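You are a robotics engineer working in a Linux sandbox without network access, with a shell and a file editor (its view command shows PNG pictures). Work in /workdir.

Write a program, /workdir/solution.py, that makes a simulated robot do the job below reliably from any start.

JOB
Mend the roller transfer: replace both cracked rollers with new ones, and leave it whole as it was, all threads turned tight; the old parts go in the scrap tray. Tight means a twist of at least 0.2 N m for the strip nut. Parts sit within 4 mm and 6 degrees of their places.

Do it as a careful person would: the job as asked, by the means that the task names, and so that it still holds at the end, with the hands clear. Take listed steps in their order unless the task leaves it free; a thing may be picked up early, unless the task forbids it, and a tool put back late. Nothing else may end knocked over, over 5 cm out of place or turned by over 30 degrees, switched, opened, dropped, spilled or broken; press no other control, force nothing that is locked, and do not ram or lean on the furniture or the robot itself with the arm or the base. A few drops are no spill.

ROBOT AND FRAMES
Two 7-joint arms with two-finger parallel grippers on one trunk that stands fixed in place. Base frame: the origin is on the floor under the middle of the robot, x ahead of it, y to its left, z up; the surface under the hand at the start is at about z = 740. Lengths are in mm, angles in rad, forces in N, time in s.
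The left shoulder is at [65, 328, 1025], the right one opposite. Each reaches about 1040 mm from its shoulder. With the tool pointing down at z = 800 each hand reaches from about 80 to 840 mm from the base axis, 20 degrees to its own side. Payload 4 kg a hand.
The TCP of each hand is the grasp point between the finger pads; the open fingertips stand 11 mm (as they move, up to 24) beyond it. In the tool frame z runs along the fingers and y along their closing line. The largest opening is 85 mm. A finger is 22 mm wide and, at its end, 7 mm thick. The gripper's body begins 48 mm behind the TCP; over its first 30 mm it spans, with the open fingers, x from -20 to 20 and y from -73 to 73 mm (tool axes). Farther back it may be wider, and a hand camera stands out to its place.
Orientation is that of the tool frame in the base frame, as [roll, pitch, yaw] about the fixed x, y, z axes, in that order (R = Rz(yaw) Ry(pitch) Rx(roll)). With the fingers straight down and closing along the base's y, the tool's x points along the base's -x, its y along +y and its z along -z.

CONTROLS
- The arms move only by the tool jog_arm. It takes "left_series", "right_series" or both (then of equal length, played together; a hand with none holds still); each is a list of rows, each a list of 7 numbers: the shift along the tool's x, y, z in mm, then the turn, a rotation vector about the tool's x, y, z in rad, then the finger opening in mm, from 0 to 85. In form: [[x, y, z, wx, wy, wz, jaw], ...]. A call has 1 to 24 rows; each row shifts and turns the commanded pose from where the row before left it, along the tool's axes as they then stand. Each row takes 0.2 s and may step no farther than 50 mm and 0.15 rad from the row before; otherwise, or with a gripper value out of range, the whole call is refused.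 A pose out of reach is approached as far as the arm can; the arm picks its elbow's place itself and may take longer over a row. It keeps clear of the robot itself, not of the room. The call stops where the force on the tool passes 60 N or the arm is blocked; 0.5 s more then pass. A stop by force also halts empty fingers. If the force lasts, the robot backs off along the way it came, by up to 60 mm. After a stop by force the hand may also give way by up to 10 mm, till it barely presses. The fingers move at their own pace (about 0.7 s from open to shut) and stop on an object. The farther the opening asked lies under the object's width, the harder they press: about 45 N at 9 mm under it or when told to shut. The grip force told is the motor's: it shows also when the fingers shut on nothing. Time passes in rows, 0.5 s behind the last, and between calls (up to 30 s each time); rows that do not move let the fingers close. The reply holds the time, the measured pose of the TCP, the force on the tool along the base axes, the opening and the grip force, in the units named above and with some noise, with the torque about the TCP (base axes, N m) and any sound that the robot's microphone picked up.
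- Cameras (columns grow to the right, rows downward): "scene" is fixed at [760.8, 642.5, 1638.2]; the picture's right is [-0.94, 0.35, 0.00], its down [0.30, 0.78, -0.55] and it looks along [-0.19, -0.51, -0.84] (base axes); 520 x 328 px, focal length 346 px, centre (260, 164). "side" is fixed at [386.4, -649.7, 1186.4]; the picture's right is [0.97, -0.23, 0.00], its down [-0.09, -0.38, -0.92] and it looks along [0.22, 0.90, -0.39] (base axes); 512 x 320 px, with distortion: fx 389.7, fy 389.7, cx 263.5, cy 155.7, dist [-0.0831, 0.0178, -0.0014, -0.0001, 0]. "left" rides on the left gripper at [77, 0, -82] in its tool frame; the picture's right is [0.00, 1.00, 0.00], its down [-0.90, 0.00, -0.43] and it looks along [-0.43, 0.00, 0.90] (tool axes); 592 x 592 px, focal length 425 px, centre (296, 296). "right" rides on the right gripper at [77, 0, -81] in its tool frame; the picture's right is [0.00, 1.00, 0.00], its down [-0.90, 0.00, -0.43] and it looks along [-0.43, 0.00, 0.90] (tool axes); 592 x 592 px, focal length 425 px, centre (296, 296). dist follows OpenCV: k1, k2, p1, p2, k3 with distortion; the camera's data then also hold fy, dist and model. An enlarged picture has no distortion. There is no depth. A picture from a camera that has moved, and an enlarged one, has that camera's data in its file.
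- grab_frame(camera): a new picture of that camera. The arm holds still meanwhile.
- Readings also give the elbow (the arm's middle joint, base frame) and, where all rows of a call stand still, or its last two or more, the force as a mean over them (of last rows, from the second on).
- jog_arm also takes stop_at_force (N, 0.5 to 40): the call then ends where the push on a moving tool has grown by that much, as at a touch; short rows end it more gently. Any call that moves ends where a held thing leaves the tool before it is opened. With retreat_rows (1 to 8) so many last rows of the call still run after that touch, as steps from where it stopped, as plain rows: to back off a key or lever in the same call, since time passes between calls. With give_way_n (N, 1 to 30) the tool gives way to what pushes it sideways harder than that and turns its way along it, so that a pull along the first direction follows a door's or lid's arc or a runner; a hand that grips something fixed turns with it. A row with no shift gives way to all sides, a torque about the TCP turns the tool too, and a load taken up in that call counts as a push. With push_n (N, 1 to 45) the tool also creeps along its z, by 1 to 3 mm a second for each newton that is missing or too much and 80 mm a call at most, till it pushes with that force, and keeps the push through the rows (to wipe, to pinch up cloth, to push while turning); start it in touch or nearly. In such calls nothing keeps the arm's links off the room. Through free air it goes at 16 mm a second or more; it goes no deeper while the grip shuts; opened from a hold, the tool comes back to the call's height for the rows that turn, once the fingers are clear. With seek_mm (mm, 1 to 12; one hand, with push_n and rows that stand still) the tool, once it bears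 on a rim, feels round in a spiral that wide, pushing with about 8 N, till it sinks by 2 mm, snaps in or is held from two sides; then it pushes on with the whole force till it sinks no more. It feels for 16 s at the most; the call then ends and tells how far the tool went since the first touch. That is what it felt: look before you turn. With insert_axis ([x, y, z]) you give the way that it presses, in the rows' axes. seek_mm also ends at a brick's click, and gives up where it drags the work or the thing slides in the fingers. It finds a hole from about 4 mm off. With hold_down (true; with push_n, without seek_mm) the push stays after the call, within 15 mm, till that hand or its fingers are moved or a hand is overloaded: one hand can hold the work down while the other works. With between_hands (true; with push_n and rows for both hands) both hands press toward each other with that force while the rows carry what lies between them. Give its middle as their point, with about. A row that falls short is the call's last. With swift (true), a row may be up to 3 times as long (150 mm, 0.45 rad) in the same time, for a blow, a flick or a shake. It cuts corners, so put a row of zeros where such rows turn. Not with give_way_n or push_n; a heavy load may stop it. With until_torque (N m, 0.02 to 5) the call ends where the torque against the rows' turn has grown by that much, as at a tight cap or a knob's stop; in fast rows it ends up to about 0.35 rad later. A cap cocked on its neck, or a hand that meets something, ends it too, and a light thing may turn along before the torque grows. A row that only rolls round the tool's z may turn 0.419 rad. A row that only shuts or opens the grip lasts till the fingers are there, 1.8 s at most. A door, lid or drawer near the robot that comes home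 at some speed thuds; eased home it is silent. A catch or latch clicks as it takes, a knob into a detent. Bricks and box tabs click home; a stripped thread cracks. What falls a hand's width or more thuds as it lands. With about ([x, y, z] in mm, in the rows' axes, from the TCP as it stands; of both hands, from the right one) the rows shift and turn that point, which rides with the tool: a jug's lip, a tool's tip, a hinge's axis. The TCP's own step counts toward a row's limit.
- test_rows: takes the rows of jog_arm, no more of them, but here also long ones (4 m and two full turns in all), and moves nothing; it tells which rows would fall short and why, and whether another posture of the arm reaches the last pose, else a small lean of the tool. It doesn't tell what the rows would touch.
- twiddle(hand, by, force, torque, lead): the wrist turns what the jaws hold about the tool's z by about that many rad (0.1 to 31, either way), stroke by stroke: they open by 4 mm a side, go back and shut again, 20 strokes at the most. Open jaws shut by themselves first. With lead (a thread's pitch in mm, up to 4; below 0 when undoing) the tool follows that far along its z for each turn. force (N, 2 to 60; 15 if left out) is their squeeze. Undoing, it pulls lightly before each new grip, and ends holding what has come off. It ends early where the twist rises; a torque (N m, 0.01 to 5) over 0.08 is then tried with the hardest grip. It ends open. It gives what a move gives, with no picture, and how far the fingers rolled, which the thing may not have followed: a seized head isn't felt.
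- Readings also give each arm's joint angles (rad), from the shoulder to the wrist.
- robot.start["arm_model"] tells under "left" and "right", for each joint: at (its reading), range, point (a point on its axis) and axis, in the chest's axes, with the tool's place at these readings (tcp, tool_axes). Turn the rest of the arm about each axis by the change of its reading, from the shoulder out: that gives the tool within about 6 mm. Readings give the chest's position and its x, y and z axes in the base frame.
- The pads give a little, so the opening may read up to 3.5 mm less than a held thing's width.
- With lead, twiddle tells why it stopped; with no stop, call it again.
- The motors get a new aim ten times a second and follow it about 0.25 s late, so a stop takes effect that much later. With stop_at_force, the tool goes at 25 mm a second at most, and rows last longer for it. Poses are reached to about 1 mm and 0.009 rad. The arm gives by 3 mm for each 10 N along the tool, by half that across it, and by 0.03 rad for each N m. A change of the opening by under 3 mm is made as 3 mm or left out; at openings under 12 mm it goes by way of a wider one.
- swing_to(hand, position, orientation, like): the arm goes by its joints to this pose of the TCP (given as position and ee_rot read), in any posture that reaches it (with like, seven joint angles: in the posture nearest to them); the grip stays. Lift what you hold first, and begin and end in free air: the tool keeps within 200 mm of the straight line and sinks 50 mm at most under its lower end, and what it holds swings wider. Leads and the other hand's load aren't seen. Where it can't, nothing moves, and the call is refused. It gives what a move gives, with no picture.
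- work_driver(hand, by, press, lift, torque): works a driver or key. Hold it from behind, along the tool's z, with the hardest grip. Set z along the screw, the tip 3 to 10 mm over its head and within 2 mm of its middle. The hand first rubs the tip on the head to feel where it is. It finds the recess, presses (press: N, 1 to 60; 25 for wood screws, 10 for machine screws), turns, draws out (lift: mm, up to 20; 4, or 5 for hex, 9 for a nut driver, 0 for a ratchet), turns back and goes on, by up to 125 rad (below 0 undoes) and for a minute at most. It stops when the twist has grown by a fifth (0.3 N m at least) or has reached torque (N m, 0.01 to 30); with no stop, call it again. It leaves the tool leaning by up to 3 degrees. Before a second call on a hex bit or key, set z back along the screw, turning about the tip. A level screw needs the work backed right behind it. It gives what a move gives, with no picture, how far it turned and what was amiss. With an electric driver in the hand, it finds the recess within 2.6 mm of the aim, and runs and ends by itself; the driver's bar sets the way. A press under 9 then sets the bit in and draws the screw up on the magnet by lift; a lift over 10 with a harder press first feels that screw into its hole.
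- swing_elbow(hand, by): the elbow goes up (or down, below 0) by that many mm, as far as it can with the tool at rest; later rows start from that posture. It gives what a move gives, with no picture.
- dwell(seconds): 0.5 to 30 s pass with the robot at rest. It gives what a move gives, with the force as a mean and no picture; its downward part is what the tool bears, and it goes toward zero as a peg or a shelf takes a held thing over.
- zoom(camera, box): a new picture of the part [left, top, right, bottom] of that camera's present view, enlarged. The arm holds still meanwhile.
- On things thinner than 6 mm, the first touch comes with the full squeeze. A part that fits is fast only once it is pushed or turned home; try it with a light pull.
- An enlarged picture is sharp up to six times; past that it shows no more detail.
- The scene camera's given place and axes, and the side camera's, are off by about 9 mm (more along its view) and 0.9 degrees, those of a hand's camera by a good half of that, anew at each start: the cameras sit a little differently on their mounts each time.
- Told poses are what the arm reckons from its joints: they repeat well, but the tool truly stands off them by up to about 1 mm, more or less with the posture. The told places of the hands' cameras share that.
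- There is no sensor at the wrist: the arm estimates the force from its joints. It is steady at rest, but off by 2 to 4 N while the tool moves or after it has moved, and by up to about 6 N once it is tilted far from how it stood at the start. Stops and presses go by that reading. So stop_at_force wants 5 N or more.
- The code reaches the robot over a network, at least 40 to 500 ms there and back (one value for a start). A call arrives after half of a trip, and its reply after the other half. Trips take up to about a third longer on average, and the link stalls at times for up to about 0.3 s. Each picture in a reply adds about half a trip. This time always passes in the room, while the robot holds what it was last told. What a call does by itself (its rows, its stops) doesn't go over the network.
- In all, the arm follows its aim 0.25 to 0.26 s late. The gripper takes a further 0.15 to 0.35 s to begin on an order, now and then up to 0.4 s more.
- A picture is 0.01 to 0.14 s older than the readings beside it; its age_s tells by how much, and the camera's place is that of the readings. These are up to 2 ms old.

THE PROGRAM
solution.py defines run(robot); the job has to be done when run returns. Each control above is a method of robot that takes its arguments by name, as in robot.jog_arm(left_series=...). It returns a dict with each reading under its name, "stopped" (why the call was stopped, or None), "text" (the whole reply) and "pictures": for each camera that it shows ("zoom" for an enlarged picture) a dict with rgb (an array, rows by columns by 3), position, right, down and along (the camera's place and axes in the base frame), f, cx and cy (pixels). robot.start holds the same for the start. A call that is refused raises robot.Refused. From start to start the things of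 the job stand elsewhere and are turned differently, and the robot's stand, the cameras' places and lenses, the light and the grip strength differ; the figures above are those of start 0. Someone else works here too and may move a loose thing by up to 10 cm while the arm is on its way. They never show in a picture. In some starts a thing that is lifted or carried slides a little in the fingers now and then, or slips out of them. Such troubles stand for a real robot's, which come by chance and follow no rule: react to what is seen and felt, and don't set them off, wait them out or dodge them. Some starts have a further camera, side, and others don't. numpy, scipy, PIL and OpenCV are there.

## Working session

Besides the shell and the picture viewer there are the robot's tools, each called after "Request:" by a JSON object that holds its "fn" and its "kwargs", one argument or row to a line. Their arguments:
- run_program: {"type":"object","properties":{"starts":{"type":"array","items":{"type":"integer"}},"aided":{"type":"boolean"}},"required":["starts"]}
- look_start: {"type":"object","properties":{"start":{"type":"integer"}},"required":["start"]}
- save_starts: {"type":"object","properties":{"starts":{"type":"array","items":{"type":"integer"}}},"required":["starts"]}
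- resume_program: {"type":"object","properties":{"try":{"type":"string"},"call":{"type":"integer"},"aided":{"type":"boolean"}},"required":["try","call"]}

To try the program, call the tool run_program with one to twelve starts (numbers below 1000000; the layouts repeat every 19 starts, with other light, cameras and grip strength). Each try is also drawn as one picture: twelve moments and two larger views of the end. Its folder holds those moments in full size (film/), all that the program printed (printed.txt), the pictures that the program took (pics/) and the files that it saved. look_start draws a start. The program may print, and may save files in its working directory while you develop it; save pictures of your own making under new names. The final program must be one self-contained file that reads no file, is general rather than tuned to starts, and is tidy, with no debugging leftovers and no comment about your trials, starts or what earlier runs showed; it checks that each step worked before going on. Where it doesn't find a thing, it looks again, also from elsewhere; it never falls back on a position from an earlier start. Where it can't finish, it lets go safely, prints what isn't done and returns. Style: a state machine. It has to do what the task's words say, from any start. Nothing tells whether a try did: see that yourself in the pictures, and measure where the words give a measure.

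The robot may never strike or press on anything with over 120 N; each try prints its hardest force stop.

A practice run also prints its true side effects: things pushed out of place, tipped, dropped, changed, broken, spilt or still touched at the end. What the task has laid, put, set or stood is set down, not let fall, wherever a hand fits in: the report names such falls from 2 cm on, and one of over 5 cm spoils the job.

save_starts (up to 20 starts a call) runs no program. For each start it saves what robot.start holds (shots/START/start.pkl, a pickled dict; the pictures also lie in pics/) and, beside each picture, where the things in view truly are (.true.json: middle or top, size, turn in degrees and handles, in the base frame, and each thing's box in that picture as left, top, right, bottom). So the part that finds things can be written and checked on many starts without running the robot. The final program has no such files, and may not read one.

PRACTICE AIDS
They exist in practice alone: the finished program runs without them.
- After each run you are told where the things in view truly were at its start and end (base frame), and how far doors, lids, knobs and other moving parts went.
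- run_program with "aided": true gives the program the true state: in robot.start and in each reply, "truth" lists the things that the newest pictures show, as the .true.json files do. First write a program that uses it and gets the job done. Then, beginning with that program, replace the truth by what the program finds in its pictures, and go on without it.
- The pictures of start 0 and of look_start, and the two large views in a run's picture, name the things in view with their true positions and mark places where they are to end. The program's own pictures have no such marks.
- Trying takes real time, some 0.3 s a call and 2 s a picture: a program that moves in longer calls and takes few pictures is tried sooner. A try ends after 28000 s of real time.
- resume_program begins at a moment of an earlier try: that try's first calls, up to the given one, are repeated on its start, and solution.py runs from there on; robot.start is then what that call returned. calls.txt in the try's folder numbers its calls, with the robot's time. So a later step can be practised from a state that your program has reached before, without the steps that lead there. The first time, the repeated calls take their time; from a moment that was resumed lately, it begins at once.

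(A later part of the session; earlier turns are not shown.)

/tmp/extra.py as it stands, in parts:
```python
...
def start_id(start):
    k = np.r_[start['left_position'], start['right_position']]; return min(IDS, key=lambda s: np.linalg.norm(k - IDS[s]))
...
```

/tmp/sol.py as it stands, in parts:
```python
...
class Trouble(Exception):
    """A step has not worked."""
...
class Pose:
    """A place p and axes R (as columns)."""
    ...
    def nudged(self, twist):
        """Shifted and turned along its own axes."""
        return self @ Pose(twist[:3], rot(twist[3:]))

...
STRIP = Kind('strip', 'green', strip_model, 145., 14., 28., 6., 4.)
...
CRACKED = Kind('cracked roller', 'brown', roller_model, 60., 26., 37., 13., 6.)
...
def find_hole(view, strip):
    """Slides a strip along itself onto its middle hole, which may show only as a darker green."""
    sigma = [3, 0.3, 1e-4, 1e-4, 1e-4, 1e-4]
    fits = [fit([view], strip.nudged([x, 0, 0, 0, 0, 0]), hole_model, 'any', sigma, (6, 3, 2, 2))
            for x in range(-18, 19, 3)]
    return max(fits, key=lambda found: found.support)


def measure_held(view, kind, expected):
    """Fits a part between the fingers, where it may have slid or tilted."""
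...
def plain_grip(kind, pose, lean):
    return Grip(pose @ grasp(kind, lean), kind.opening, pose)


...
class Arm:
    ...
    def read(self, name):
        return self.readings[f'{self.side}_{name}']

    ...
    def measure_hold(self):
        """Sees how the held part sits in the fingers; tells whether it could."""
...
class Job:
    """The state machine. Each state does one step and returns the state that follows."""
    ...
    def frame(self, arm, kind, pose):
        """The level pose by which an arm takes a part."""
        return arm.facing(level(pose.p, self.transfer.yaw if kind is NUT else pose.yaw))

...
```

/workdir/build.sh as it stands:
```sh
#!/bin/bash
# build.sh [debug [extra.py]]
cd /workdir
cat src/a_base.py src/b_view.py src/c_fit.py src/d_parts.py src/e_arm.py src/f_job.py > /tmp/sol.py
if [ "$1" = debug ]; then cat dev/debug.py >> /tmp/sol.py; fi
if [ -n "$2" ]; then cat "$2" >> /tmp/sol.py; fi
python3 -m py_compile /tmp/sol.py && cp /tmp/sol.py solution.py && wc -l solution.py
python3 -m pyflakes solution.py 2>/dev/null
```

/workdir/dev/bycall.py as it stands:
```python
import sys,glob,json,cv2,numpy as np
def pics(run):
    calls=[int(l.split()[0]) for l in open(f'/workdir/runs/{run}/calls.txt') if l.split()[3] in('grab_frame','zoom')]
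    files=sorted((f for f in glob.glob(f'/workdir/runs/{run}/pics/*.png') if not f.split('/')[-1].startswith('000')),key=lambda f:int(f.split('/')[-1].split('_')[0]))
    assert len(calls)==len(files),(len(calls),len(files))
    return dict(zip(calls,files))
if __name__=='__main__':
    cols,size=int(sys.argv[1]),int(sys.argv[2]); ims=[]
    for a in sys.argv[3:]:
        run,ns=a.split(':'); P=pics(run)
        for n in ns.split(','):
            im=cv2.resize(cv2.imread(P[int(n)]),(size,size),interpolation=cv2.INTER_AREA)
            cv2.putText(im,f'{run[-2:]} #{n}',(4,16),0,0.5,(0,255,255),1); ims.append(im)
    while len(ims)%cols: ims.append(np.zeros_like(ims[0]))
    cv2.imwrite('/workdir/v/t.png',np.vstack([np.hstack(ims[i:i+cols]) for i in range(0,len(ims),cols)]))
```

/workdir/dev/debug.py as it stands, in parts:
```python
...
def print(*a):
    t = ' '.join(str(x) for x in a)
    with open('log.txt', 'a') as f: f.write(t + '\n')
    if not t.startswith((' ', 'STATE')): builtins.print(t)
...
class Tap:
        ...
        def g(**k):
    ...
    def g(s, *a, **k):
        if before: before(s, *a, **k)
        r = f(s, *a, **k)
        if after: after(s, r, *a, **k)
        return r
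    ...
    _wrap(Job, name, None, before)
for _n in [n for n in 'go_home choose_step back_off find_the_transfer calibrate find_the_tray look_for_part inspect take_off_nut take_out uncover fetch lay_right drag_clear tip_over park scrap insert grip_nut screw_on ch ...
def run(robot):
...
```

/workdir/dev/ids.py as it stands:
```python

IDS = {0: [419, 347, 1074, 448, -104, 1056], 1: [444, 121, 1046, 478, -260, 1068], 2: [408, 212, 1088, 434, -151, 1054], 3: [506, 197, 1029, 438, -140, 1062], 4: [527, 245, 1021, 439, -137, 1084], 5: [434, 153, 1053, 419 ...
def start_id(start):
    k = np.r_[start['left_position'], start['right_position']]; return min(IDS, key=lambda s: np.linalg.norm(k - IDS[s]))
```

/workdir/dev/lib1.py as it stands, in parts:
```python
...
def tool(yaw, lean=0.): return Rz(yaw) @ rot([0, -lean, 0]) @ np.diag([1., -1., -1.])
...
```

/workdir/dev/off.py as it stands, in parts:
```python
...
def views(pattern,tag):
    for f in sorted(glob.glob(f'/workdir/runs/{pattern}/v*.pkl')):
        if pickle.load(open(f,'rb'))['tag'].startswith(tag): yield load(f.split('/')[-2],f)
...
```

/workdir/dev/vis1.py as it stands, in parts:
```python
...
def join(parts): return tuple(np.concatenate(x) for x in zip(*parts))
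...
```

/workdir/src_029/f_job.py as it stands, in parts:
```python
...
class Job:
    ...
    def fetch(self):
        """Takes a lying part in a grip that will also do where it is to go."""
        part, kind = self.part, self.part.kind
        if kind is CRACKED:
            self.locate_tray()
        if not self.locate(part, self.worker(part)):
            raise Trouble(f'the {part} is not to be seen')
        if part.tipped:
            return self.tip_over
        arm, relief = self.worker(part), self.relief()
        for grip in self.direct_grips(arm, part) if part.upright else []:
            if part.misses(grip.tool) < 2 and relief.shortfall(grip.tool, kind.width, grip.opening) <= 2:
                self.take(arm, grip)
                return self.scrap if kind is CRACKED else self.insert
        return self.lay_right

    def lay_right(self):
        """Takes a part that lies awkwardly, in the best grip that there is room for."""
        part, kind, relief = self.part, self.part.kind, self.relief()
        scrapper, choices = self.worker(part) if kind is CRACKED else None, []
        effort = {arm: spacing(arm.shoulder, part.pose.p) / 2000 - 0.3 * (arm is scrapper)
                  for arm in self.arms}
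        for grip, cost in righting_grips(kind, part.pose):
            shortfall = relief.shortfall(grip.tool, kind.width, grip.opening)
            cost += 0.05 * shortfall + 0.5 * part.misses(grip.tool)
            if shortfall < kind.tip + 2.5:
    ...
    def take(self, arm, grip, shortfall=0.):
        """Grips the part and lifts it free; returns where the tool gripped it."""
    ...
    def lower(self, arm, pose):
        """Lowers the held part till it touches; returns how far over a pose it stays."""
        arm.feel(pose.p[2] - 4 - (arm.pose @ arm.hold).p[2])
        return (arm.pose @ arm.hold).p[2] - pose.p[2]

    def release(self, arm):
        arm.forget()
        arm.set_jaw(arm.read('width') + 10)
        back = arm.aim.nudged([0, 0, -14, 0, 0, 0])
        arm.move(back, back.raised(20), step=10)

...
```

View /workdir/v/t.png

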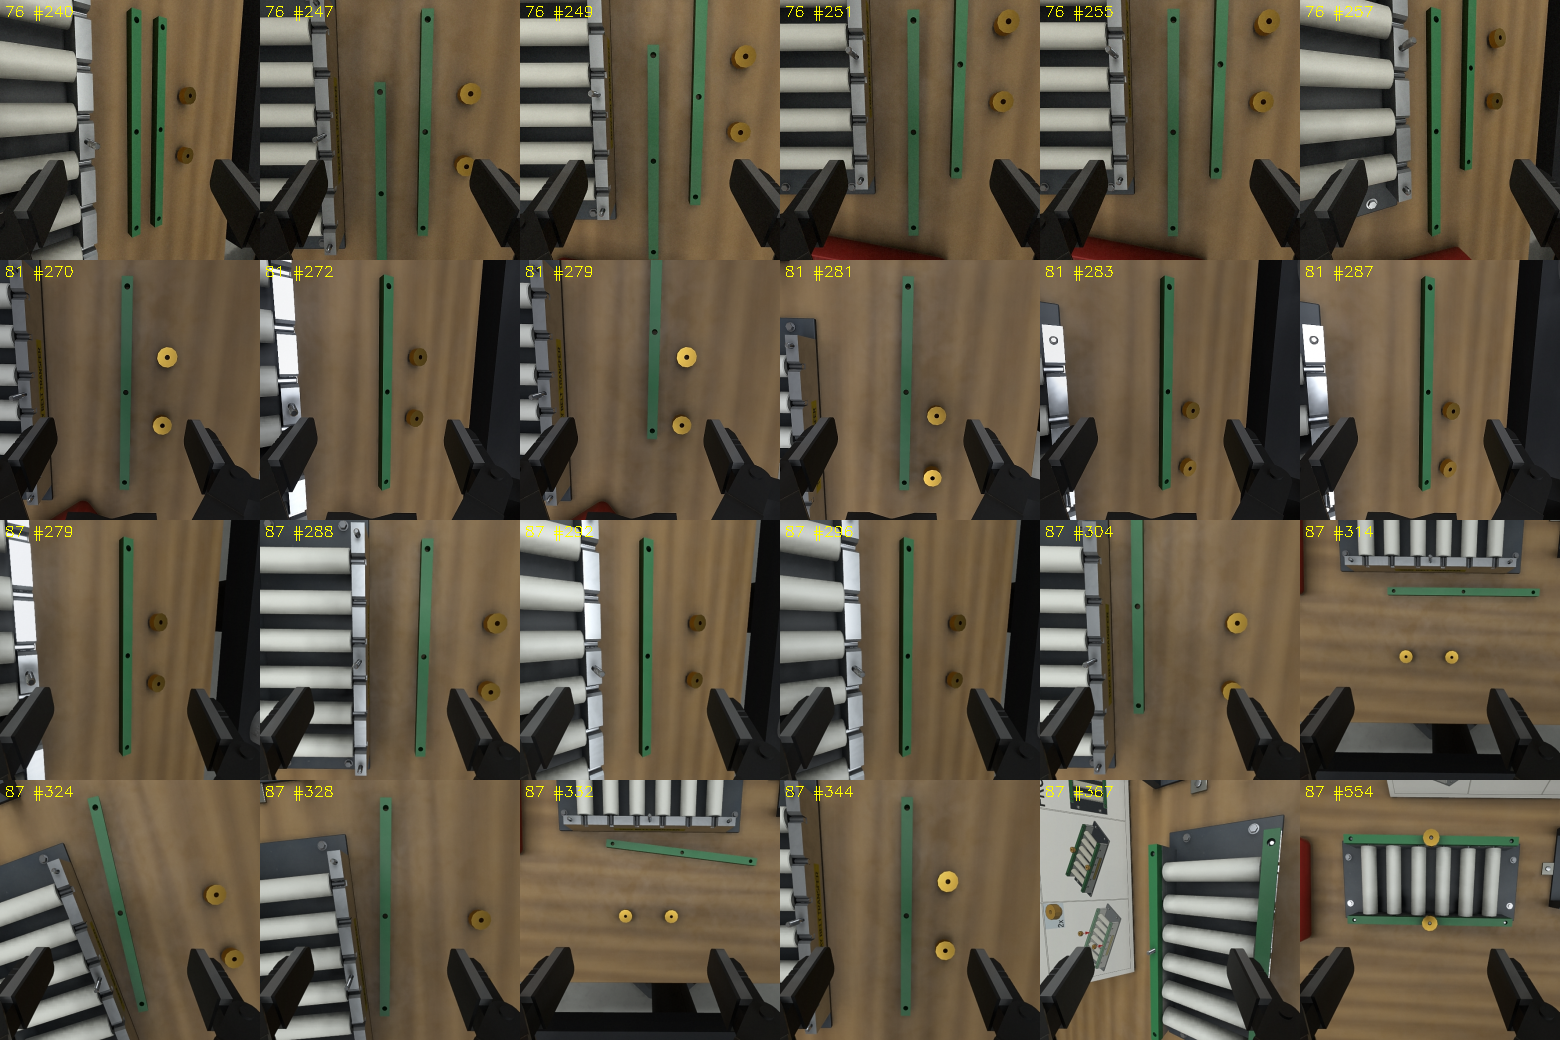

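Request:
{"fn": "run_program", "kwargs": {
  "starts": [88,89,90,91,92,93,94,95,96,97,98,99]
}}

```text
start 88: the program ran to its end; ended at 961 s after 435 calls; force stops 0; side effects: none; picture: runs/030_start88/film.png
truly, at the start (base frame, mm): white roller middle [620.0, 60.0, 777.0], turned -90.0 degrees; white roller middle [650.0, -314.0, 765.0], turned -90.0 degrees; white roller middle [620.0, -28.0, 777.0], turned -90.0 degrees; white roller middle [620.0, -72.0, 777.0], turned -90.0 degrees; white roller middle [650.0, -366.0, 765.0], turned -90.0 degrees; white roller middle [620.0, -160.0, 777.0], turned -90.0 degrees; guide strip middle [551.0, -50.0, 792.0], turned -90.0 degrees; guide strip middle [689.0, -50.0, 792.0], turned -90.0 degrees; strip nut middle [551.0, -50.0, 805.0], turned -90.0 degrees; strip nut middle [689.0, -50.0, 805.0], turned -90.0 degrees; cracked roller middle [620.0, 16.0, 777.0], turned -90.0 degrees; cracked roller middle [620.0, -116.0, 777.0], turned -90.0 degrees; scrap tray top [557.0, 268.0, 744.0], turned -122.0 degrees; scrap tray middle [557.0, 268.0, 760.0], turned -122.0 degrees
truly, at the end (base frame, mm): white roller middle [620.0, 60.0, 777.0], turned -90.0 degrees; white roller middle [620.0, -116.0, 777.0], turned -90.0 degrees; white roller middle [620.0, -28.0, 777.0], turned -90.0 degrees; white roller middle [620.0, -72.0, 777.0], turned -90.0 degrees; white roller middle [619.0, 16.0, 777.0], turned -90.0 degrees; white roller middle [620.0, -160.0, 777.0], turned -90.0 degrees; guide strip middle [550.0, -50.0, 792.0], turned -90.0 degrees; guide strip middle [690.0, -50.0, 792.0], turned -90.0 degrees; strip nut middle [551.0, -50.0, 805.0], turned -33.0 degrees;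 strip nut middle [689.0, -50.0, 805.0], turned -127.0 degrees; cracked roller middle [545.0, 250.0, 757.0], turned -121.0 degrees; cracked roller middle [568.0, 288.0, 757.0], turned -121.0 degrees; scrap tray top [557.0, 268.0, 744.0], turned -122.0 degrees; scrap tray middle [557.0, 268.0, 760.0], turned -122.0 degrees
fetch: the fingers did not get hold of the nut
The transfer is mended.

start 89: the program ran to its end; ended at 1168 s after 468 calls; force stops 0; side effects: none; picture: runs/030_start89/film.png
truly, at the start (base frame, mm): white roller middle [570.0, 160.0, 777.0], turned -90.0 degrees; white roller middle [600.0, -213.0, 765.0], turned -90.0 degrees; white roller middle [570.0, 72.0, 777.0], turned -90.0 degrees; white roller middle [570.0, 28.0, 777.0], turned -90.0 degrees; white roller middle [600.0, -266.0, 765.0], turned -90.0 degrees; white roller middle [570.0, -60.0, 777.0], turned -90.0 degrees; guide strip middle [501.0, 50.0, 792.0], turned -90.0 degrees; guide strip middle [639.0, 50.0, 792.0], turned -90.0 degrees; strip nut middle [501.0, 50.0, 805.0], turned -90.0 degrees; strip nut middle [639.0, 50.0, 805.0], turned -90.0 degrees; cracked roller middle [570.0, 116.0, 777.0], turned -90.0 degrees; cracked roller middle [570.0, -16.0, 777.0], turned -90.0 degrees; scrap tray top [641.0, 362.0, 744.0], turned -71.0 degrees; scrap tray middle [641.0, 362.0, 760.0], turned -71.0 degrees
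truly, at the end (base frame, mm): white roller middle [570.0, 160.0, 777.0], turned -90.0 degrees; white roller middle [569.0, -16.0, 777.0], turned -90.0 degrees; white roller middle [570.0, 72.0, 777.0], turned -90.0 degrees; white roller middle [570.0, 29.0, 777.0], turned -90.0 degrees; white roller middle [570.0, 116.0, 777.0], turned -90.0 degrees; white roller middle [570.0, -60.0, 777.0], turned -90.0 degrees; guide strip middle [501.0, 50.0, 792.0], turned -90.0 degrees; guide strip middle [639.0, 50.0, 792.0], turned -90.0 degrees; strip nut middle [501.0, 50.0, 805.0], turned 129.0 degrees; strip nut middle [639.0, 50.0, 805.0], turned 46.0 degrees; cracked roller middle [651.0, 337.0, 757.0], turned -71.0 degrees; cracked roller middle [636.0, 384.0, 757.0], turned -71.0 degrees; scrap tray top [641.0, 362.0, 744.0], turned -71.0 degrees; scrap tray middle [641.0, 362.0, 760.0], turned -71.0 degrees
The transfer is mended.

start 90: the program ran to its end; ended at 956 s after 410 calls; force stops 0; side effects: none; picture: runs/030_start90/film.png
truly, at the start (base frame, mm): white roller middle [570.0, 60.0, 777.0], turned -90.0 degrees; white roller middle [600.0, -313.0, 765.0], turned -90.0 degrees; white roller middle [570.0, -28.0, 777.0], turned -90.0 degrees; white roller middle [570.0, -72.0, 777.0], turned -90.0 degrees; white roller middle [600.0, -366.0, 765.0], turned -90.0 degrees; white roller middle [570.0, -160.0, 777.0], turned -90.0 degrees; guide strip middle [501.0, -50.0, 792.0], turned -90.0 degrees; guide strip middle [639.0, -50.0, 792.0], turned -90.0 degrees; strip nut middle [501.0, -50.0, 805.0], turned -90.0 degrees; strip nut middle [639.0, -50.0, 805.0], turned -90.0 degrees; cracked roller middle [570.0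, 16.0, 777.0], turned -90.0 degrees; cracked roller middle [570.0, -116.0, 777.0], turned -90.0 degrees; scrap tray top [609.0, 240.0, 744.0], turned -79.0 degrees; scrap tray middle [609.0, 240.0, 760.0], turned -79.0 degrees
truly, at the end (base frame, mm): white roller middle [570.0, 60.0, 777.0], turned -90.0 degrees; white roller middle [570.0, -115.0, 777.0], turned -90.0 degrees; white roller middle [570.0, -28.0, 777.0], turned -90.0 degrees; white roller middle [570.0, -72.0, 777.0], turned -90.0 degrees; white roller middle [569.0, 17.0, 777.0], turned -90.0 degrees; white roller middle [570.0, -160.0, 777.0], turned -90.0 degrees; guide strip middle [501.0, -50.0, 792.0], turned -90.0 degrees; guide strip middle [639.0, -49.0, 792.0], turned -90.0 degrees; strip nut middle [501.0, -50.0, 805.0], turned -29.0 degrees; strip nut middle [639.0, -50.0, 805.0], turned -124.0 degrees; cracked roller middle [614.0, 218.0, 757.0], turned -79.0 degrees; cracked roller middle [606.0, 264.0, 757.0], turned -79.0 degrees; scrap tray top [609.0, 240.0, 744.0], turned -79.0 degrees; scrap tray middle [609.0, 240.0, 760.0], turned -79.0 degrees
The transfer is mended.

start 91: the program ran to its end; ended at 1034 s after 487 calls; force stops 0; side effects: none; picture: runs/030_start91/film.png
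truly, at the start (base frame, mm): white roller middle [570.0, 160.0, 777.0], turned -90.0 degrees; white roller middle [600.0, -214.0, 765.0], turned -90.0 degrees; white roller middle [570.0, 72.0, 777.0], turned -90.0 degrees; white roller middle [570.0, 28.0, 777.0], turned -90.0 degrees; white roller middle [600.0, -266.0, 765.0], turned -90.0 degrees; white roller middle [570.0, -60.0, 777.0], turned -90.0 degrees; guide strip middle [501.0, 50.0, 792.0], turned -90.0 degrees; guide strip middle [639.0, 50.0, 792.0], turned -90.0 degrees; strip nut middle [501.0, 50.0, 805.0], turned -90.0 degrees; strip nut middle [639.0, 50.0, 805.0], turned -90.0 degrees; cracked roller middle [570.0, 116.0, 777.0], turned -90.0 degrees; cracked roller middle [570.0, -16.0, 777.0], turned -90.0 degrees; scrap tray top [639.0, 395.0, 744.0], turned -56.0 degrees; scrap tray middle [639.0, 395.0, 760.0], turned -56.0 degrees
truly, at the end (base frame, mm): white roller middle [570.0, 160.0, 777.0], turned -90.0 degrees; white roller middle [569.0, -16.0, 777.0], turned -90.0 degrees; white roller middle [570.0, 72.0, 777.0], turned -90.0 degrees; white roller middle [570.0, 28.0, 777.0], turned -90.0 degrees; white roller middle [569.0, 116.0, 777.0], turned -90.0 degrees; white roller middle [569.0, -60.0, 777.0], turned -90.0 degrees; guide strip middle [501.0, 49.0, 792.0], turned -90.0 degrees; guide strip middle [639.0, 50.0, 792.0], turned -90.0 degrees; strip nut middle [501.0, 50.0, 805.0], turned 130.0 degrees; strip nut middle [639.0, 50.0, 805.0], turned 47.0 degrees; cracked roller middle [653.0, 377.0, 757.0], turned -56.0 degrees; cracked roller middle [625.0, 415.0, 757.0], turned -56.0 degrees; scrap tray top [639.0, 395.0, 744.0], turned -56.0 degrees; scrap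 tray middle [639.0, 395.0, 760.0], turned -56.0 degrees
The transfer is mended.

start 92: the program ran to its end; ended at 1143 s after 466 calls; force stops 0; side effects: none; picture: runs/030_start92/film.png
truly, at the start (base frame, mm): white roller middle [670.0, 160.0, 777.0], turned -90.0 degrees; white roller middle [700.0, -214.0, 765.0], turned -90.0 degrees; white roller middle [670.0, 72.0, 777.0], turned -90.0 degrees; white roller middle [670.0, 28.0, 777.0], turned -90.0 degrees; white roller middle [700.0, -266.0, 765.0], turned -90.0 degrees; white roller middle [670.0, -60.0, 777.0], turned -90.0 degrees; guide strip middle [601.0, 50.0, 792.0], turned -90.0 degrees; guide strip middle [739.0, 50.0, 792.0], turned -90.0 degrees; strip nut middle [601.0, 50.0, 805.0], turned -90.0 degrees; strip nut middle [739.0, 50.0, 805.0], turned -90.0 degrees; cracked roller middle [670.0, 116.0, 777.0], turned -90.0 degrees; cracked roller middle [670.0, -16.0, 777.0], turned -90.0 degrees; scrap tray top [752.0, 354.0, 744.0], turned -82.0 degrees; scrap tray middle [752.0, 354.0, 760.0], turned -82.0 degrees
truly, at the end (base frame, mm): white roller middle [670.0, 160.0, 777.0], turned -90.0 degrees; white roller middle [669.0, -16.0, 777.0], turned -90.0 degrees; white roller middle [670.0, 72.0, 777.0], turned -90.0 degrees; white roller middle [670.0, 28.0, 777.0], turned -90.0 degrees; white roller middle [670.0, 116.0, 777.0], turned -90.0 degrees; white roller middle [670.0, -60.0, 777.0], turned -90.0 degrees; guide strip middle [601.0, 50.0, 792.0], turned -90.0 degrees; guide strip middle [739.0, 51.0, 792.0], turned -90.0 degrees; strip nut middle [601.0, 50.0, 805.0], turned 135.0 degrees; strip nut middle [739.0, 50.0, 805.0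], turned -129.0 degrees; cracked roller middle [756.0, 329.0, 757.0], turned -82.0 degrees; cracked roller middle [749.0, 376.0, 757.0], turned -82.0 degrees; scrap tray top [752.0, 354.0, 744.0], turned -82.0 degrees
The transfer is mended.

start 93: the program ran to its end; ended at 954 s after 405 calls; force stops 0; side effects: none; picture: runs/030_start93/film.png
truly, at the start (base frame, mm): white roller middle [570.0, 60.0, 777.0], turned -90.0 degrees; white roller middle [600.0, -313.0, 765.0], turned -90.0 degrees; white roller middle [570.0, -28.0, 777.0], turned -90.0 degrees; white roller middle [570.0, -72.0, 777.0], turned -90.0 degrees; white roller middle [600.0, -366.0, 765.0], turned -90.0 degrees; white roller middle [570.0, -160.0, 777.0], turned -90.0 degrees; guide strip middle [501.0, -50.0, 792.0], turned -90.0 degrees; guide strip middle [639.0, -50.0, 792.0], turned -90.0 degrees; strip nut middle [501.0, -50.0, 805.0], turned -90.0 degrees; strip nut middle [639.0, -50.0, 805.0], turned -90.0 degrees; cracked roller middle [570.0, 16.0, 777.0], turned -90.0 degrees; cracked roller middle [570.0, -116.0, 777.0], turned -90.0 degrees; scrap tray top [521.0, 293.0, 744.0], turned -64.0 degrees; scrap tray middle [521.0, 293.0, 760.0], turned -64.0 degrees
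truly, at the end (base frame, mm): white roller middle [570.0, 60.0, 777.0], turned -90.0 degrees; white roller middle [569.0, -115.0, 777.0], turned -90.0 degrees; white roller middle [570.0, -27.0, 777.0], turned -90.0 degrees; white roller middle [570.0, -71.0, 777.0], turned -90.0 degrees; white roller middle [569.0, 16.0, 777.0], turned -90.0 degrees; white roller middle [570.0, -160.0, 777.0], turned -90.0 degrees; guide strip middle [501.0, -49.0, 792.0], turned -90.0 degrees; guide strip middle [639.0, -49.0, 792.0], turned -90.0 degrees; strip nut middle [501.0, -50.0, 805.0], turned -29.0 degrees; strip nut middle [639.0, -50.0, 805.0], turned -126.0 degrees; cracked roller middle [533.0, 270.0, 757.0], turned -64.0 degrees; cracked roller middle [511.0, 314.0, 757.0], turned -64.0 degrees; scrap tray top [521.0, 293.0, 744.0], turned -64.0 degrees; scrap tray middle [521.0, 293.0, 760.0], turned -64.0 degrees
The transfer is mended.

start 94: the program ran to its end; ended at 974 s after 434 calls; force stops 0; side effects: none; picture: runs/030_start94/film.png
truly, at the start (base frame, mm): white roller middle [570.0, 60.0, 777.0], turned -90.0 degrees; white roller middle [600.0, -313.0, 765.0], turned -90.0 degrees; white roller middle [570.0, -28.0, 777.0], turned -90.0 degrees; white roller middle [570.0, -72.0, 777.0], turned -90.0 degrees; white roller middle [600.0, -366.0, 765.0], turned -90.0 degrees; white roller middle [570.0, -160.0, 777.0], turned -90.0 degrees; guide strip middle [501.0, -50.0, 792.0], turned -90.0 degrees; guide strip middle [639.0, -50.0, 792.0], turned -90.0 degrees; strip nut middle [501.0, -50.0, 805.0], turned -90.0 degrees; strip nut middle [639.0, -50.0, 805.0], turned -90.0 degrees; cracked roller middle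 [570.0, 16.0, 777.0], turned -90.0 degrees; cracked roller middle [570.0, -116.0, 777.0], turned -90.0 degrees; scrap tray top [686.0, 257.0, 744.0], turned -100.0 degrees; scrap tray middle [686.0, 257.0, 760.0], turned -100.0 degrees
truly, at the end (base frame, mm): white roller middle [570.0, 60.0, 777.0], turned -90.0 degrees; white roller middle [569.0, -116.0, 777.0], turned -90.0 degrees; white roller middle [570.0, -27.0, 777.0], turned -90.0 degrees; white roller middle [570.0, -72.0, 777.0], turned -90.0 degrees; white roller middle [570.0, 16.0, 777.0], turned -90.0 degrees; white roller middle [570.0, -160.0, 777.0], turned -90.0 degrees; guide strip middle [501.0, -50.0, 792.0], turned -90.0 degrees; guide strip middle [639.0, -50.0, 792.0], turned -90.0 degrees; strip nut middle [501.0, -50.0, 805.0], turned -28.0 degrees; strip nut middle [639.0, -50.0, 805.0], turned -125.0 degrees; cracked roller middle [682.0, 235.0, 757.0], turned -100.0 degrees; cracked roller middle [692.0, 278.0, 757.0], turned -100.0 degrees; scrap tray top [686.0, 257.0, 744.0], turned -100.0 degrees
park: the strip (x +69, y +0) has slipped out of the fingers
The transfer is mended.

start 95: the program ran to its end; ended at 959 s after 406 calls; force stops 0; side effects: none; picture: runs/030_start95/film.png
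truly, at the start (base frame, mm): white roller middle [620.0, 260.0, 777.0], turned -90.0 degrees; white roller middle [650.0, -114.0, 765.0], turned -90.0 degrees; white roller middle [620.0, 172.0, 777.0], turned -90.0 degrees; white roller middle [620.0, 128.0, 777.0], turned -90.0 degrees; white roller middle [650.0, -166.0, 765.0], turned -90.0 degrees; white roller middle [620.0, 40.0, 777.0], turned -90.0 degrees; guide strip middle [551.0, 150.0, 792.0], turned -90.0 degrees; guide strip middle [689.0, 150.0, 792.0], turned -90.0 degrees; strip nut middle [551.0, 150.0, 805.0], turned -90.0 degrees; strip nut middle [689.0, 150.0, 805.0], turned -90.0 degrees; cracked roller middle [620.0, 216.0, 777.0], turned -90.0 degrees; cracked roller middle [620.0, 84.0, 777.0], turned -90.0 degrees; scrap tray top [551.0, 470.0, 744.0], turned -103.0 degrees; scrap tray middle [551.0, 470.0, 760.0], turned -103.0 degrees
truly, at the end (base frame, mm): white roller middle [620.0, 260.0, 777.0], turned -90.0 degrees; white roller middle [619.0, 84.0, 777.0], turned -90.0 degrees; white roller middle [620.0, 172.0, 777.0], turned -90.0 degrees; white roller middle [620.0, 128.0, 777.0], turned -90.0 degrees; white roller middle [621.0, 216.0, 777.0], turned -90.0 degrees; white roller middle [620.0, 40.0, 777.0], turned -90.0 degrees; guide strip middle [551.0, 149.0, 792.0], turned -90.0 degrees; guide strip middle [689.0, 150.0, 792.0], turned -90.0 degrees; strip nut middle [551.0, 150.0, 805.0], turned -124.0 degrees; strip nut middle [689.0, 150.0, 805.0], turned -120.0 degrees; cracked roller middle [546.0, 445.0, 757.0], turned -103.0 degrees; cracked roller middle [557.0, 492.0, 757.0], turned -103.0 degrees; scrap tray top [551.0, 470.0, 744.0], turned -103.0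 degrees; scrap tray middle [551.0, 470.0, 760.0], turned -103.0 degrees
The transfer is mended.

start 96: the program ran to its end; ended at 957 s after 412 calls; force stops 0; side effects: none; picture: runs/030_start96/film.png
truly, at the start (base frame, mm): white roller middle [620.0, 60.0, 777.0], turned -90.0 degrees; white roller middle [650.0, -313.0, 765.0], turned -90.0 degrees; white roller middle [620.0, -28.0, 777.0], turned -90.0 degrees; white roller middle [620.0, -72.0, 777.0], turned -90.0 degrees; white roller middle [650.0, -366.0, 765.0], turned -90.0 degrees; white roller middle [620.0, -160.0, 777.0], turned -90.0 degrees; guide strip middle [551.0, -50.0, 792.0], turned -90.0 degrees; guide strip middle [689.0, -50.0, 792.0], turned -90.0 degrees; strip nut middle [551.0, -50.0, 805.0], turned -90.0 degrees; strip nut middle [689.0, -50.0, 805.0], turned -90.0 degrees; cracked roller middle [620.0, 16.0, 777.0], turned -90.0 degrees; cracked roller middle [620.0, -116.0, 777.0], turned -90.0 degrees; scrap tray top [597.0, 259.0, 744.0], turned -67.0 degrees; scrap tray middle [597.0, 259.0, 760.0], turned -67.0 degrees
truly, at the end (base frame, mm): white roller middle [620.0, 60.0, 777.0], turned -90.0 degrees; white roller middle [619.0, -116.0, 777.0], turned -90.0 degrees; white roller middle [620.0, -28.0, 777.0], turned -90.0 degrees; white roller middle [620.0, -72.0, 777.0], turned -90.0 degrees; white roller middle [619.0, 16.0, 777.0], turned -90.0 degrees; white roller middle [620.0, -160.0, 777.0], turned -90.0 degrees; guide strip middle [551.0, -50.0, 792.0], turned -90.0 degrees; guide strip middle [689.0, -50.0, 792.0], turned -90.0 degrees; strip nut middle [551.0, -50.0, 805.0], turned -34.0 degrees; strip nut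 middle [689.0, -50.0, 805.0], turned -129.0 degrees; cracked roller middle [606.0, 238.0, 757.0], turned -67.0 degrees; cracked roller middle [590.0, 281.0, 757.0], turned -67.0 degrees; scrap tray top [597.0, 259.0, 744.0], turned -67.0 degrees; scrap tray middle [597.0, 259.0, 760.0], turned -67.0 degrees
The transfer is mended.

start 97: the program ran to its end; ended at 1090 s after 440 calls; force stops 0; side effects: none; picture: runs/030_start97/film.png
truly, at the start (base frame, mm): white roller middle [570.0, 160.0, 777.0], turned -90.0 degrees; white roller middle [600.0, -213.0, 765.0], turned -90.0 degrees; white roller middle [570.0, 72.0, 777.0], turned -90.0 degrees; white roller middle [570.0, 28.0, 777.0], turned -90.0 degrees; white roller middle [600.0, -266.0, 765.0], turned -90.0 degrees; white roller middle [570.0, -60.0, 777.0], turned -90.0 degrees; guide strip middle [501.0, 50.0, 792.0], turned -90.0 degrees; guide strip middle [639.0, 50.0, 792.0], turned -90.0 degrees; strip nut middle [501.0, 50.0, 805.0], turned -90.0 degrees; strip nut middle [639.0, 50.0, 805.0], turned -90.0 degrees; cracked roller middle [570.0, 116.0, 777.0], turned -90.0 degrees; cracked roller middle [570.0, -16.0, 777.0], turned -90.0 degrees; scrap tray top [511.0, 361.0, 744.0], turned -60.0 degrees; scrap tray middle [511.0, 361.0, 760.0], turned -60.0 degrees
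truly, at the end (base frame, mm): white roller middle [570.0, 160.0, 777.0], turned -90.0 degrees; white roller middle [569.0, -16.0, 777.0], turned -90.0 degrees; white roller middle [570.0, 72.0, 777.0], turned -90.0 degrees; white roller middle [570.0, 28.0, 777.0], turned -90.0 degrees; white roller middle [570.0, 116.0, 777.0], turned -90.0 degrees; white roller middle [570.0, -60.0, 777.0], turned -90.0 degrees; guide strip middle [501.0, 50.0, 792.0], turned -90.0 degrees; guide strip middle [639.0, 50.0, 792.0], turned -90.0 degrees; strip nut middle [501.0, 50.0, 805.0], turned 132.0 degrees; strip nut middle [639.0, 50.0, 805.0], turned 49.0 degrees; cracked roller middle [522.0, 342.0, 757.0], turned -60.0 degrees; cracked roller middle [498.0, 379.0, 757.0], turned -60.0 degrees; scrap tray top [511.0, 361.0, 744.0], turned -60.0 degrees; scrap tray middle [511.0, 361.0, 760.0], turned -60.0 degrees
fetch: the fingers did not get hold of the nut
The transfer is mended.

start 98: the program ran to its end; ended at 1285 s after 708 calls; force stops 0; side effects: none; picture: runs/030_start98/film.png
truly, at the start (base frame, mm): white roller middle [670.0, 110.0, 777.0], turned -90.0 degrees; white roller middle [700.0, -264.0, 765.0], turned -90.0 degrees; white roller middle [670.0, 22.0, 777.0], turned -90.0 degrees; white roller middle [670.0, -22.0, 777.0], turned -90.0 degrees; white roller middle [700.0, -316.0, 765.0], turned -90.0 degrees; white roller middle [670.0, -110.0, 777.0], turned -90.0 degrees; guide strip middle [601.0, 0.0, 792.0], turned -90.0 degrees; guide strip middle [739.0, 0.0, 792.0], turned -90.0 degrees; strip nut middle [601.0, 0.0, 805.0], turned -90.0 degrees; strip nut middle [739.0, 0.0, 805.0], turned -90.0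 degrees; cracked roller middle [670.0, 66.0, 777.0], turned -90.0 degrees; cracked roller middle [670.0, -66.0, 777.0], turned -90.0 degrees; scrap tray top [640.0, 337.0, 744.0], turned -101.0 degrees; scrap tray middle [640.0, 337.0, 760.0], turned -101.0 degrees
truly, at the end (base frame, mm): white roller middle [670.0, 110.0, 777.0], turned -90.0 degrees; white roller middle [669.0, -66.0, 777.0], turned -90.0 degrees; white roller middle [670.0, 22.0, 777.0], turned -90.0 degrees; white roller middle [670.0, -22.0, 777.0], turned -90.0 degrees; white roller middle [669.0, 66.0, 777.0], turned -90.0 degrees; white roller middle [670.0, -110.0, 777.0], turned -90.0 degrees; guide strip middle [601.0, 0.0, 792.0], turned -90.0 degrees; guide strip middle [740.0, -1.0, 792.0], turned -90.0 degrees; strip nut middle [601.0, 0.0, 805.0], turned -29.0 degrees; strip nut middle [739.0, 0.0, 805.0], turned -124.0 degrees; cracked roller middle [636.0, 315.0, 757.0], turned -101.0 degrees; cracked roller middle [647.0, 362.0, 757.0], turned -101.0 degrees; scrap tray top [640.0, 337.0, 744.0], turned -101.0 degrees; scrap tray middle [640.0, 337.0, 760.0], turned -101.0 degrees
insert: the strip (x -69, y +0) does not go into its place
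The transfer is mended.

start 99: the program ran to its end; ended at 987 s after 439 calls; force stops 0; side effects: none; picture: runs/030_start99/film.png
truly, at the start (base frame, mm): white roller middle [570.0, 160.0, 777.0], turned -90.0 degrees; white roller middle [600.0, -214.0, 765.0], turned -90.0 degrees; white roller middle [570.0, 72.0, 777.0], turned -90.0 degrees; white roller middle [570.0, 28.0, 777.0], turned -90.0 degrees; white roller middle [600.0, -266.0, 765.0], turned -90.0 degrees; white roller middle [570.0, -60.0, 777.0], turned -90.0 degrees; guide strip middle [501.0, 50.0, 792.0], turned -90.0 degrees; guide strip middle [639.0, 50.0, 792.0], turned -90.0 degrees; strip nut middle [501.0, 50.0, 805.0], turned -90.0 degrees; strip nut middle [639.0, 50.0, 805.0], turned -90.0 degrees; cracked roller middle [570.0, 116.0, 777.0], turned -90.0 degrees; cracked roller middle [570.0, -16.0, 777.0], turned -90.0 degrees; scrap tray top [542.0, 355.0, 744.0], turned -71.0 degrees; scrap tray middle [542.0, 355.0, 760.0], turned -71.0 degrees
truly, at the end (base frame, mm): white roller middle [570.0, 160.0, 777.0], turned -90.0 degrees; white roller middle [569.0, -16.0, 777.0], turned -90.0 degrees; white roller middle [570.0, 72.0, 777.0], turned -90.0 degrees; white roller middle [570.0, 28.0, 777.0], turned -90.0 degrees; white roller middle [570.0, 116.0, 777.0], turned -90.0 degrees; white roller middle [570.0, -60.0, 777.0], turned -90.0 degrees; guide strip middle [501.0, 49.0, 792.0], turned -90.0 degrees; guide strip middle [639.0, 50.0, 792.0], turned -90.0 degrees; strip nut middle [501.0, 50.0, 805.0], turned 131.0 degrees; strip nut middle [639.0, 50.0, 805.0], turned 47.0 degrees; cracked roller middle [550.0, 331.0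, 757.0], turned -71.0 degrees; cracked roller middle [534.0, 377.0, 757.0], turned -71.0 degrees; scrap tray top [542.0, 355.0, 744.0], turned -71.0 degrees; scrap tray middle [542.0, 355.0, 760.0], turned -71.0 degrees
The transfer is mended.
```

```bash
cd /workdir; python3 - <<'E'
d='runs/030_start98'
calls=[l.split() for l in open(d+'/calls.txt')]
print(' '.join(f"{c[0]}:{c[1].split('.')[0]}{c[3][0]}" for c in calls if len(c)>3 and c[3] in('grab_frame','zoom') and 280<float(c[1])<1000))
E
cat runs/030_start98/pics/$(ls runs/030_start98/pics | grep zoom.json | head -1)
```

```text
159:409g 160:409z 166:422g 171:433g 172:433z 178:446g 183:457g 184:458z 193:477g 199:491g 205:502g 207:504g 213:519g 219:529g 222:535g 224:537g 230:551g 240:563g 242:565g 244:567g 247:570g 253:583g 263:594g 265:597g 267:601g 269:603g 275:615g 276:615z 286:627g 288:629g 290:631g 292:633g 298:645g 307:653g 316:660g 325:668g 334:676g 343:684g 350:690g 359:698g 368:706g 377:714g 386:722g 395:730g 401:735g 410:743g 419:751g 426:758g 434:765g 442:772g 449:779g 458:786g 467:795g 476:803g 485:811g 499:829g 501:830g 503:832g 505:834g 511:845g 512:846z 522:858g 524:860g 526:864g 527:864z 533:876g 534:877z
{"position": [526.7, 17.0, 928.7], "right": [0.2325, 0.9726, -0.0045], "down": [0.8813, -0.2087, 0.4241], "along": [0.4116, -0.1026, -0.9056], "f": 1571.7, "cx": 358.9, "cy": -77.7, "age_s": 0.086}
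```

```bash
cd /workdir; python3 dev/bycall.py 3 520 030_start98:275,292,298,307,485,511
```

```text
(no output)
```

View /workdir/v/t.png

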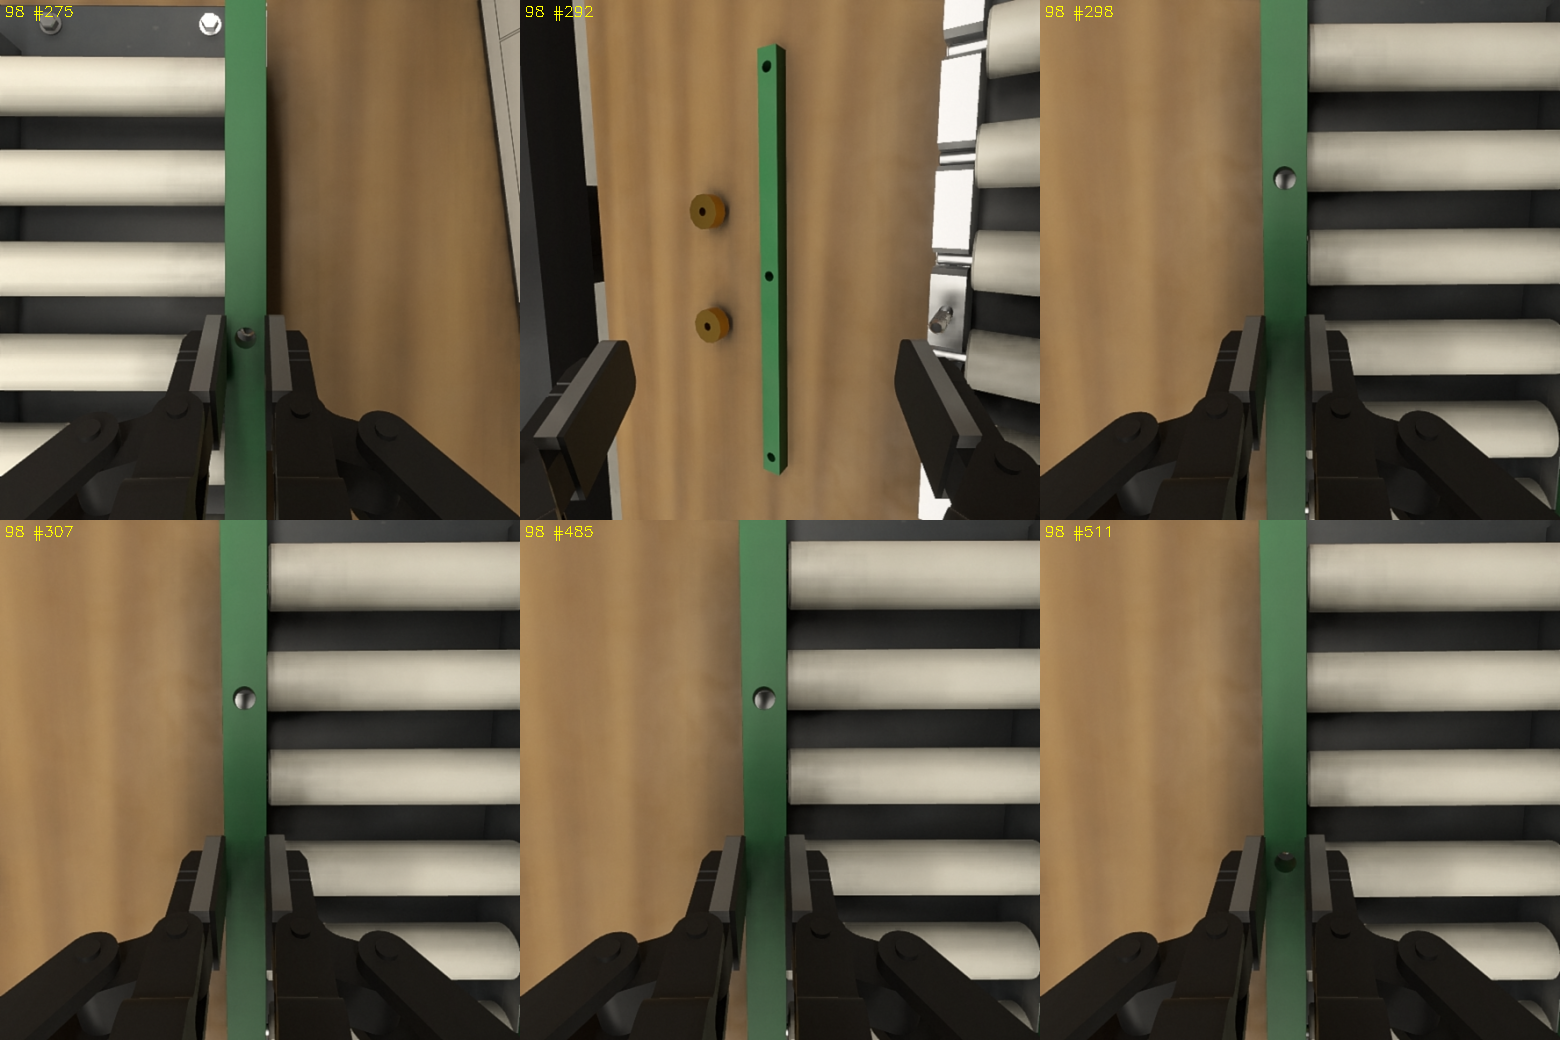

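```bash
cd /workdir; python3 - <<'E'
p='src/f_job.py'; s=open(p).read()
old="""                self.take(arm, grip)
                return self.scrap if kind is CRACKED else self.insert
        return self.lay_right
"""
new="""                self.take(arm, grip)
                return {CRACKED: self.scrap, STRIP: self.check_grip}.get(kind, self.insert)
        return self.lay_right

    def check_grip(self):
        \"\"\"Sets a strip straight back down, twice at most, if its hole does not show between the fingers.\"\"\"
        arm, part = self.arm, self.part
        if arm.measure_hold() or self.failures[self.check_grip, part] >= 2:
            return self.insert
        self.lower(arm, part.pose)
        self.release(arm)
        raise Trouble(f'the {part} does not seem to be gripped in its middle')
"""
assert s.count(old)==1
open(p,'w').write(s.replace(old,new))
E
sed -i 's/ fetch lay_right / fetch check_grip lay_right /' dev/debug.py
sed -n 1,30p dev/off.py | cut -c1-200
```

```text
# offline helpers
import pickle, glob, sys, time, os
for f in ('a_base','b_view','c_fit','d_parts','e_arm','f_job'): exec(open(f'/workdir/src/{f}.py').read())
np.set_printoptions(precision=2, suppress=True, linewidth=200)
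def load(run,n):
    d=pickle.load(open(f'/workdir/runs/{run}/v{n:03d}.pkl' if isinstance(n,int) else n,'rb'))
    p=dict(d['picture']); p['rgb']=cv2.imdecode(np.frombuffer(d['png'],np.uint8),1)[...,::-1]
    v=View(p,Pose(*d['tool']),Pose(*d['mount']),d['width'],d['gain']); v.d=d; v.raw=p['rgb']; v.name=f'{run} {n if isinstance(n,int) else n[-8:-4]}'
    v.transfer=d['transfer'] and Pose(*d['transfer']); return v
def views(pattern,tag):
    for f in sorted(glob.glob(f'/workdir/runs/{pattern}/v*.pkl')):
        if pickle.load(open(f,'rb'))['tag'].startswith(tag): yield load(f.split('/')[-2],f)
def true(v,name,near):
    c=[t for t in v.d['truth'] or [] if t['name']==name and 'centre' in t]
    return min(c,key=lambda t:np.linalg.norm(np.array(t['centre'])-near)) if c else None
def draw(v,items=(),size=480):
    scale=size/v.rgb.shape[0]
    im=(255*(v.rgb.clip(0,255)/255)**.75).astype(np.uint8)[...,::-1]; im=cv2.resize(im,(size,size),interpolation=cv2.INTER_CUBIC)
    for pose,model in items:
        e=placed(pose,model(pose.local(v.camera.p)))[:,0]
        for u,s in zip(v.project(e),v.sees(e)):
            if abs(u).max()<5000: cv2.circle(im,tuple(int(round(c)) for c in (u*scale-.5)*16),16,(0,0,255) if s else (255,0,0),-1,cv2.LINE_AA,4)
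    return label(im,v.name+' '+v.d['tag'])
def sheet(ims,cols,name='/workdir/v/t.png'):
    ims=list(ims)
    while len(ims)%cols: ims.append(np.zeros_like(ims[0]))
    cv2.imwrite(name,np.vstack([np.hstack(ims[i:i+cols]) for i in range(0,len(ims),cols)]))
def label(im,t,y=16):
    im=im.copy(); cv2.putText(im,t,(4,y),0,0.5,(0,255,255),1); return im
def tw(p): return np.r_[p.p,np.degrees(rotvec(p.R))]
```

```bash
cd /workdir; cat > /tmp/t.py <<'E'
exec(open('/workdir/dev/off.py').read())
vs=[v for pat in ('025*','026*','01[4-9]*') for v in views(pat,'hold strip') if v.f<600 and v.d['hold']]
print(len(vs))
real,fake=[],[]
for v in vs[:110]:
    e=v.tool@Pose(*v.d['hold'])
    pose,s=measure_held(v,STRIP,e); real.append(s)
    for x in (45,70):
        fake.append(find_hole(v,pose.nudged([x,0,0,0,0,0])).support)
    fake.append(find_hole(v,pose.nudged([-40,0,0,0,0,0])).support)
print('hole  ',np.percentile(real,[0,2,10,50]))
print('no hole',np.percentile(fake,[50,90,98,100]), np.mean(np.array(fake)>0.5))
E
time python3 /tmp/t.py
```

```text
298
hole   [0.73 0.81 0.87 0.95]
no hole [0.   0.02 0.04 0.11] 0.0
real	0m56.510s
user	0m47.948s
sys	0m3.886s
```

```bash
cd /workdir; cat > /tmp/plan.py <<'E'
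_dg = Job.direct_grips
def direct_grips(s, arm, part):
    grips = _dg(s, arm, part)
    if part.kind is STRIP and start_id(s.robot.start) != 3 and not getattr(part, 'shifted', 0):
        part.shifted = 1
        x = 60 if part.seat.p[0] > 0 else -90
        print('off-centre', part, x)
        return [plain_grip(STRIP, g.frame.nudged([x, 0, 0, 0, 0, 0]), float(np.arccos(-g.tool.R[2, 2]))) for g in grips]
    return grips
Job.direct_grips = direct_grips
E
cat dev/ids.py /tmp/plan.py > /tmp/extra.py; ./build.sh debug /tmp/extra.py
```

```text
1878 solution.py
```

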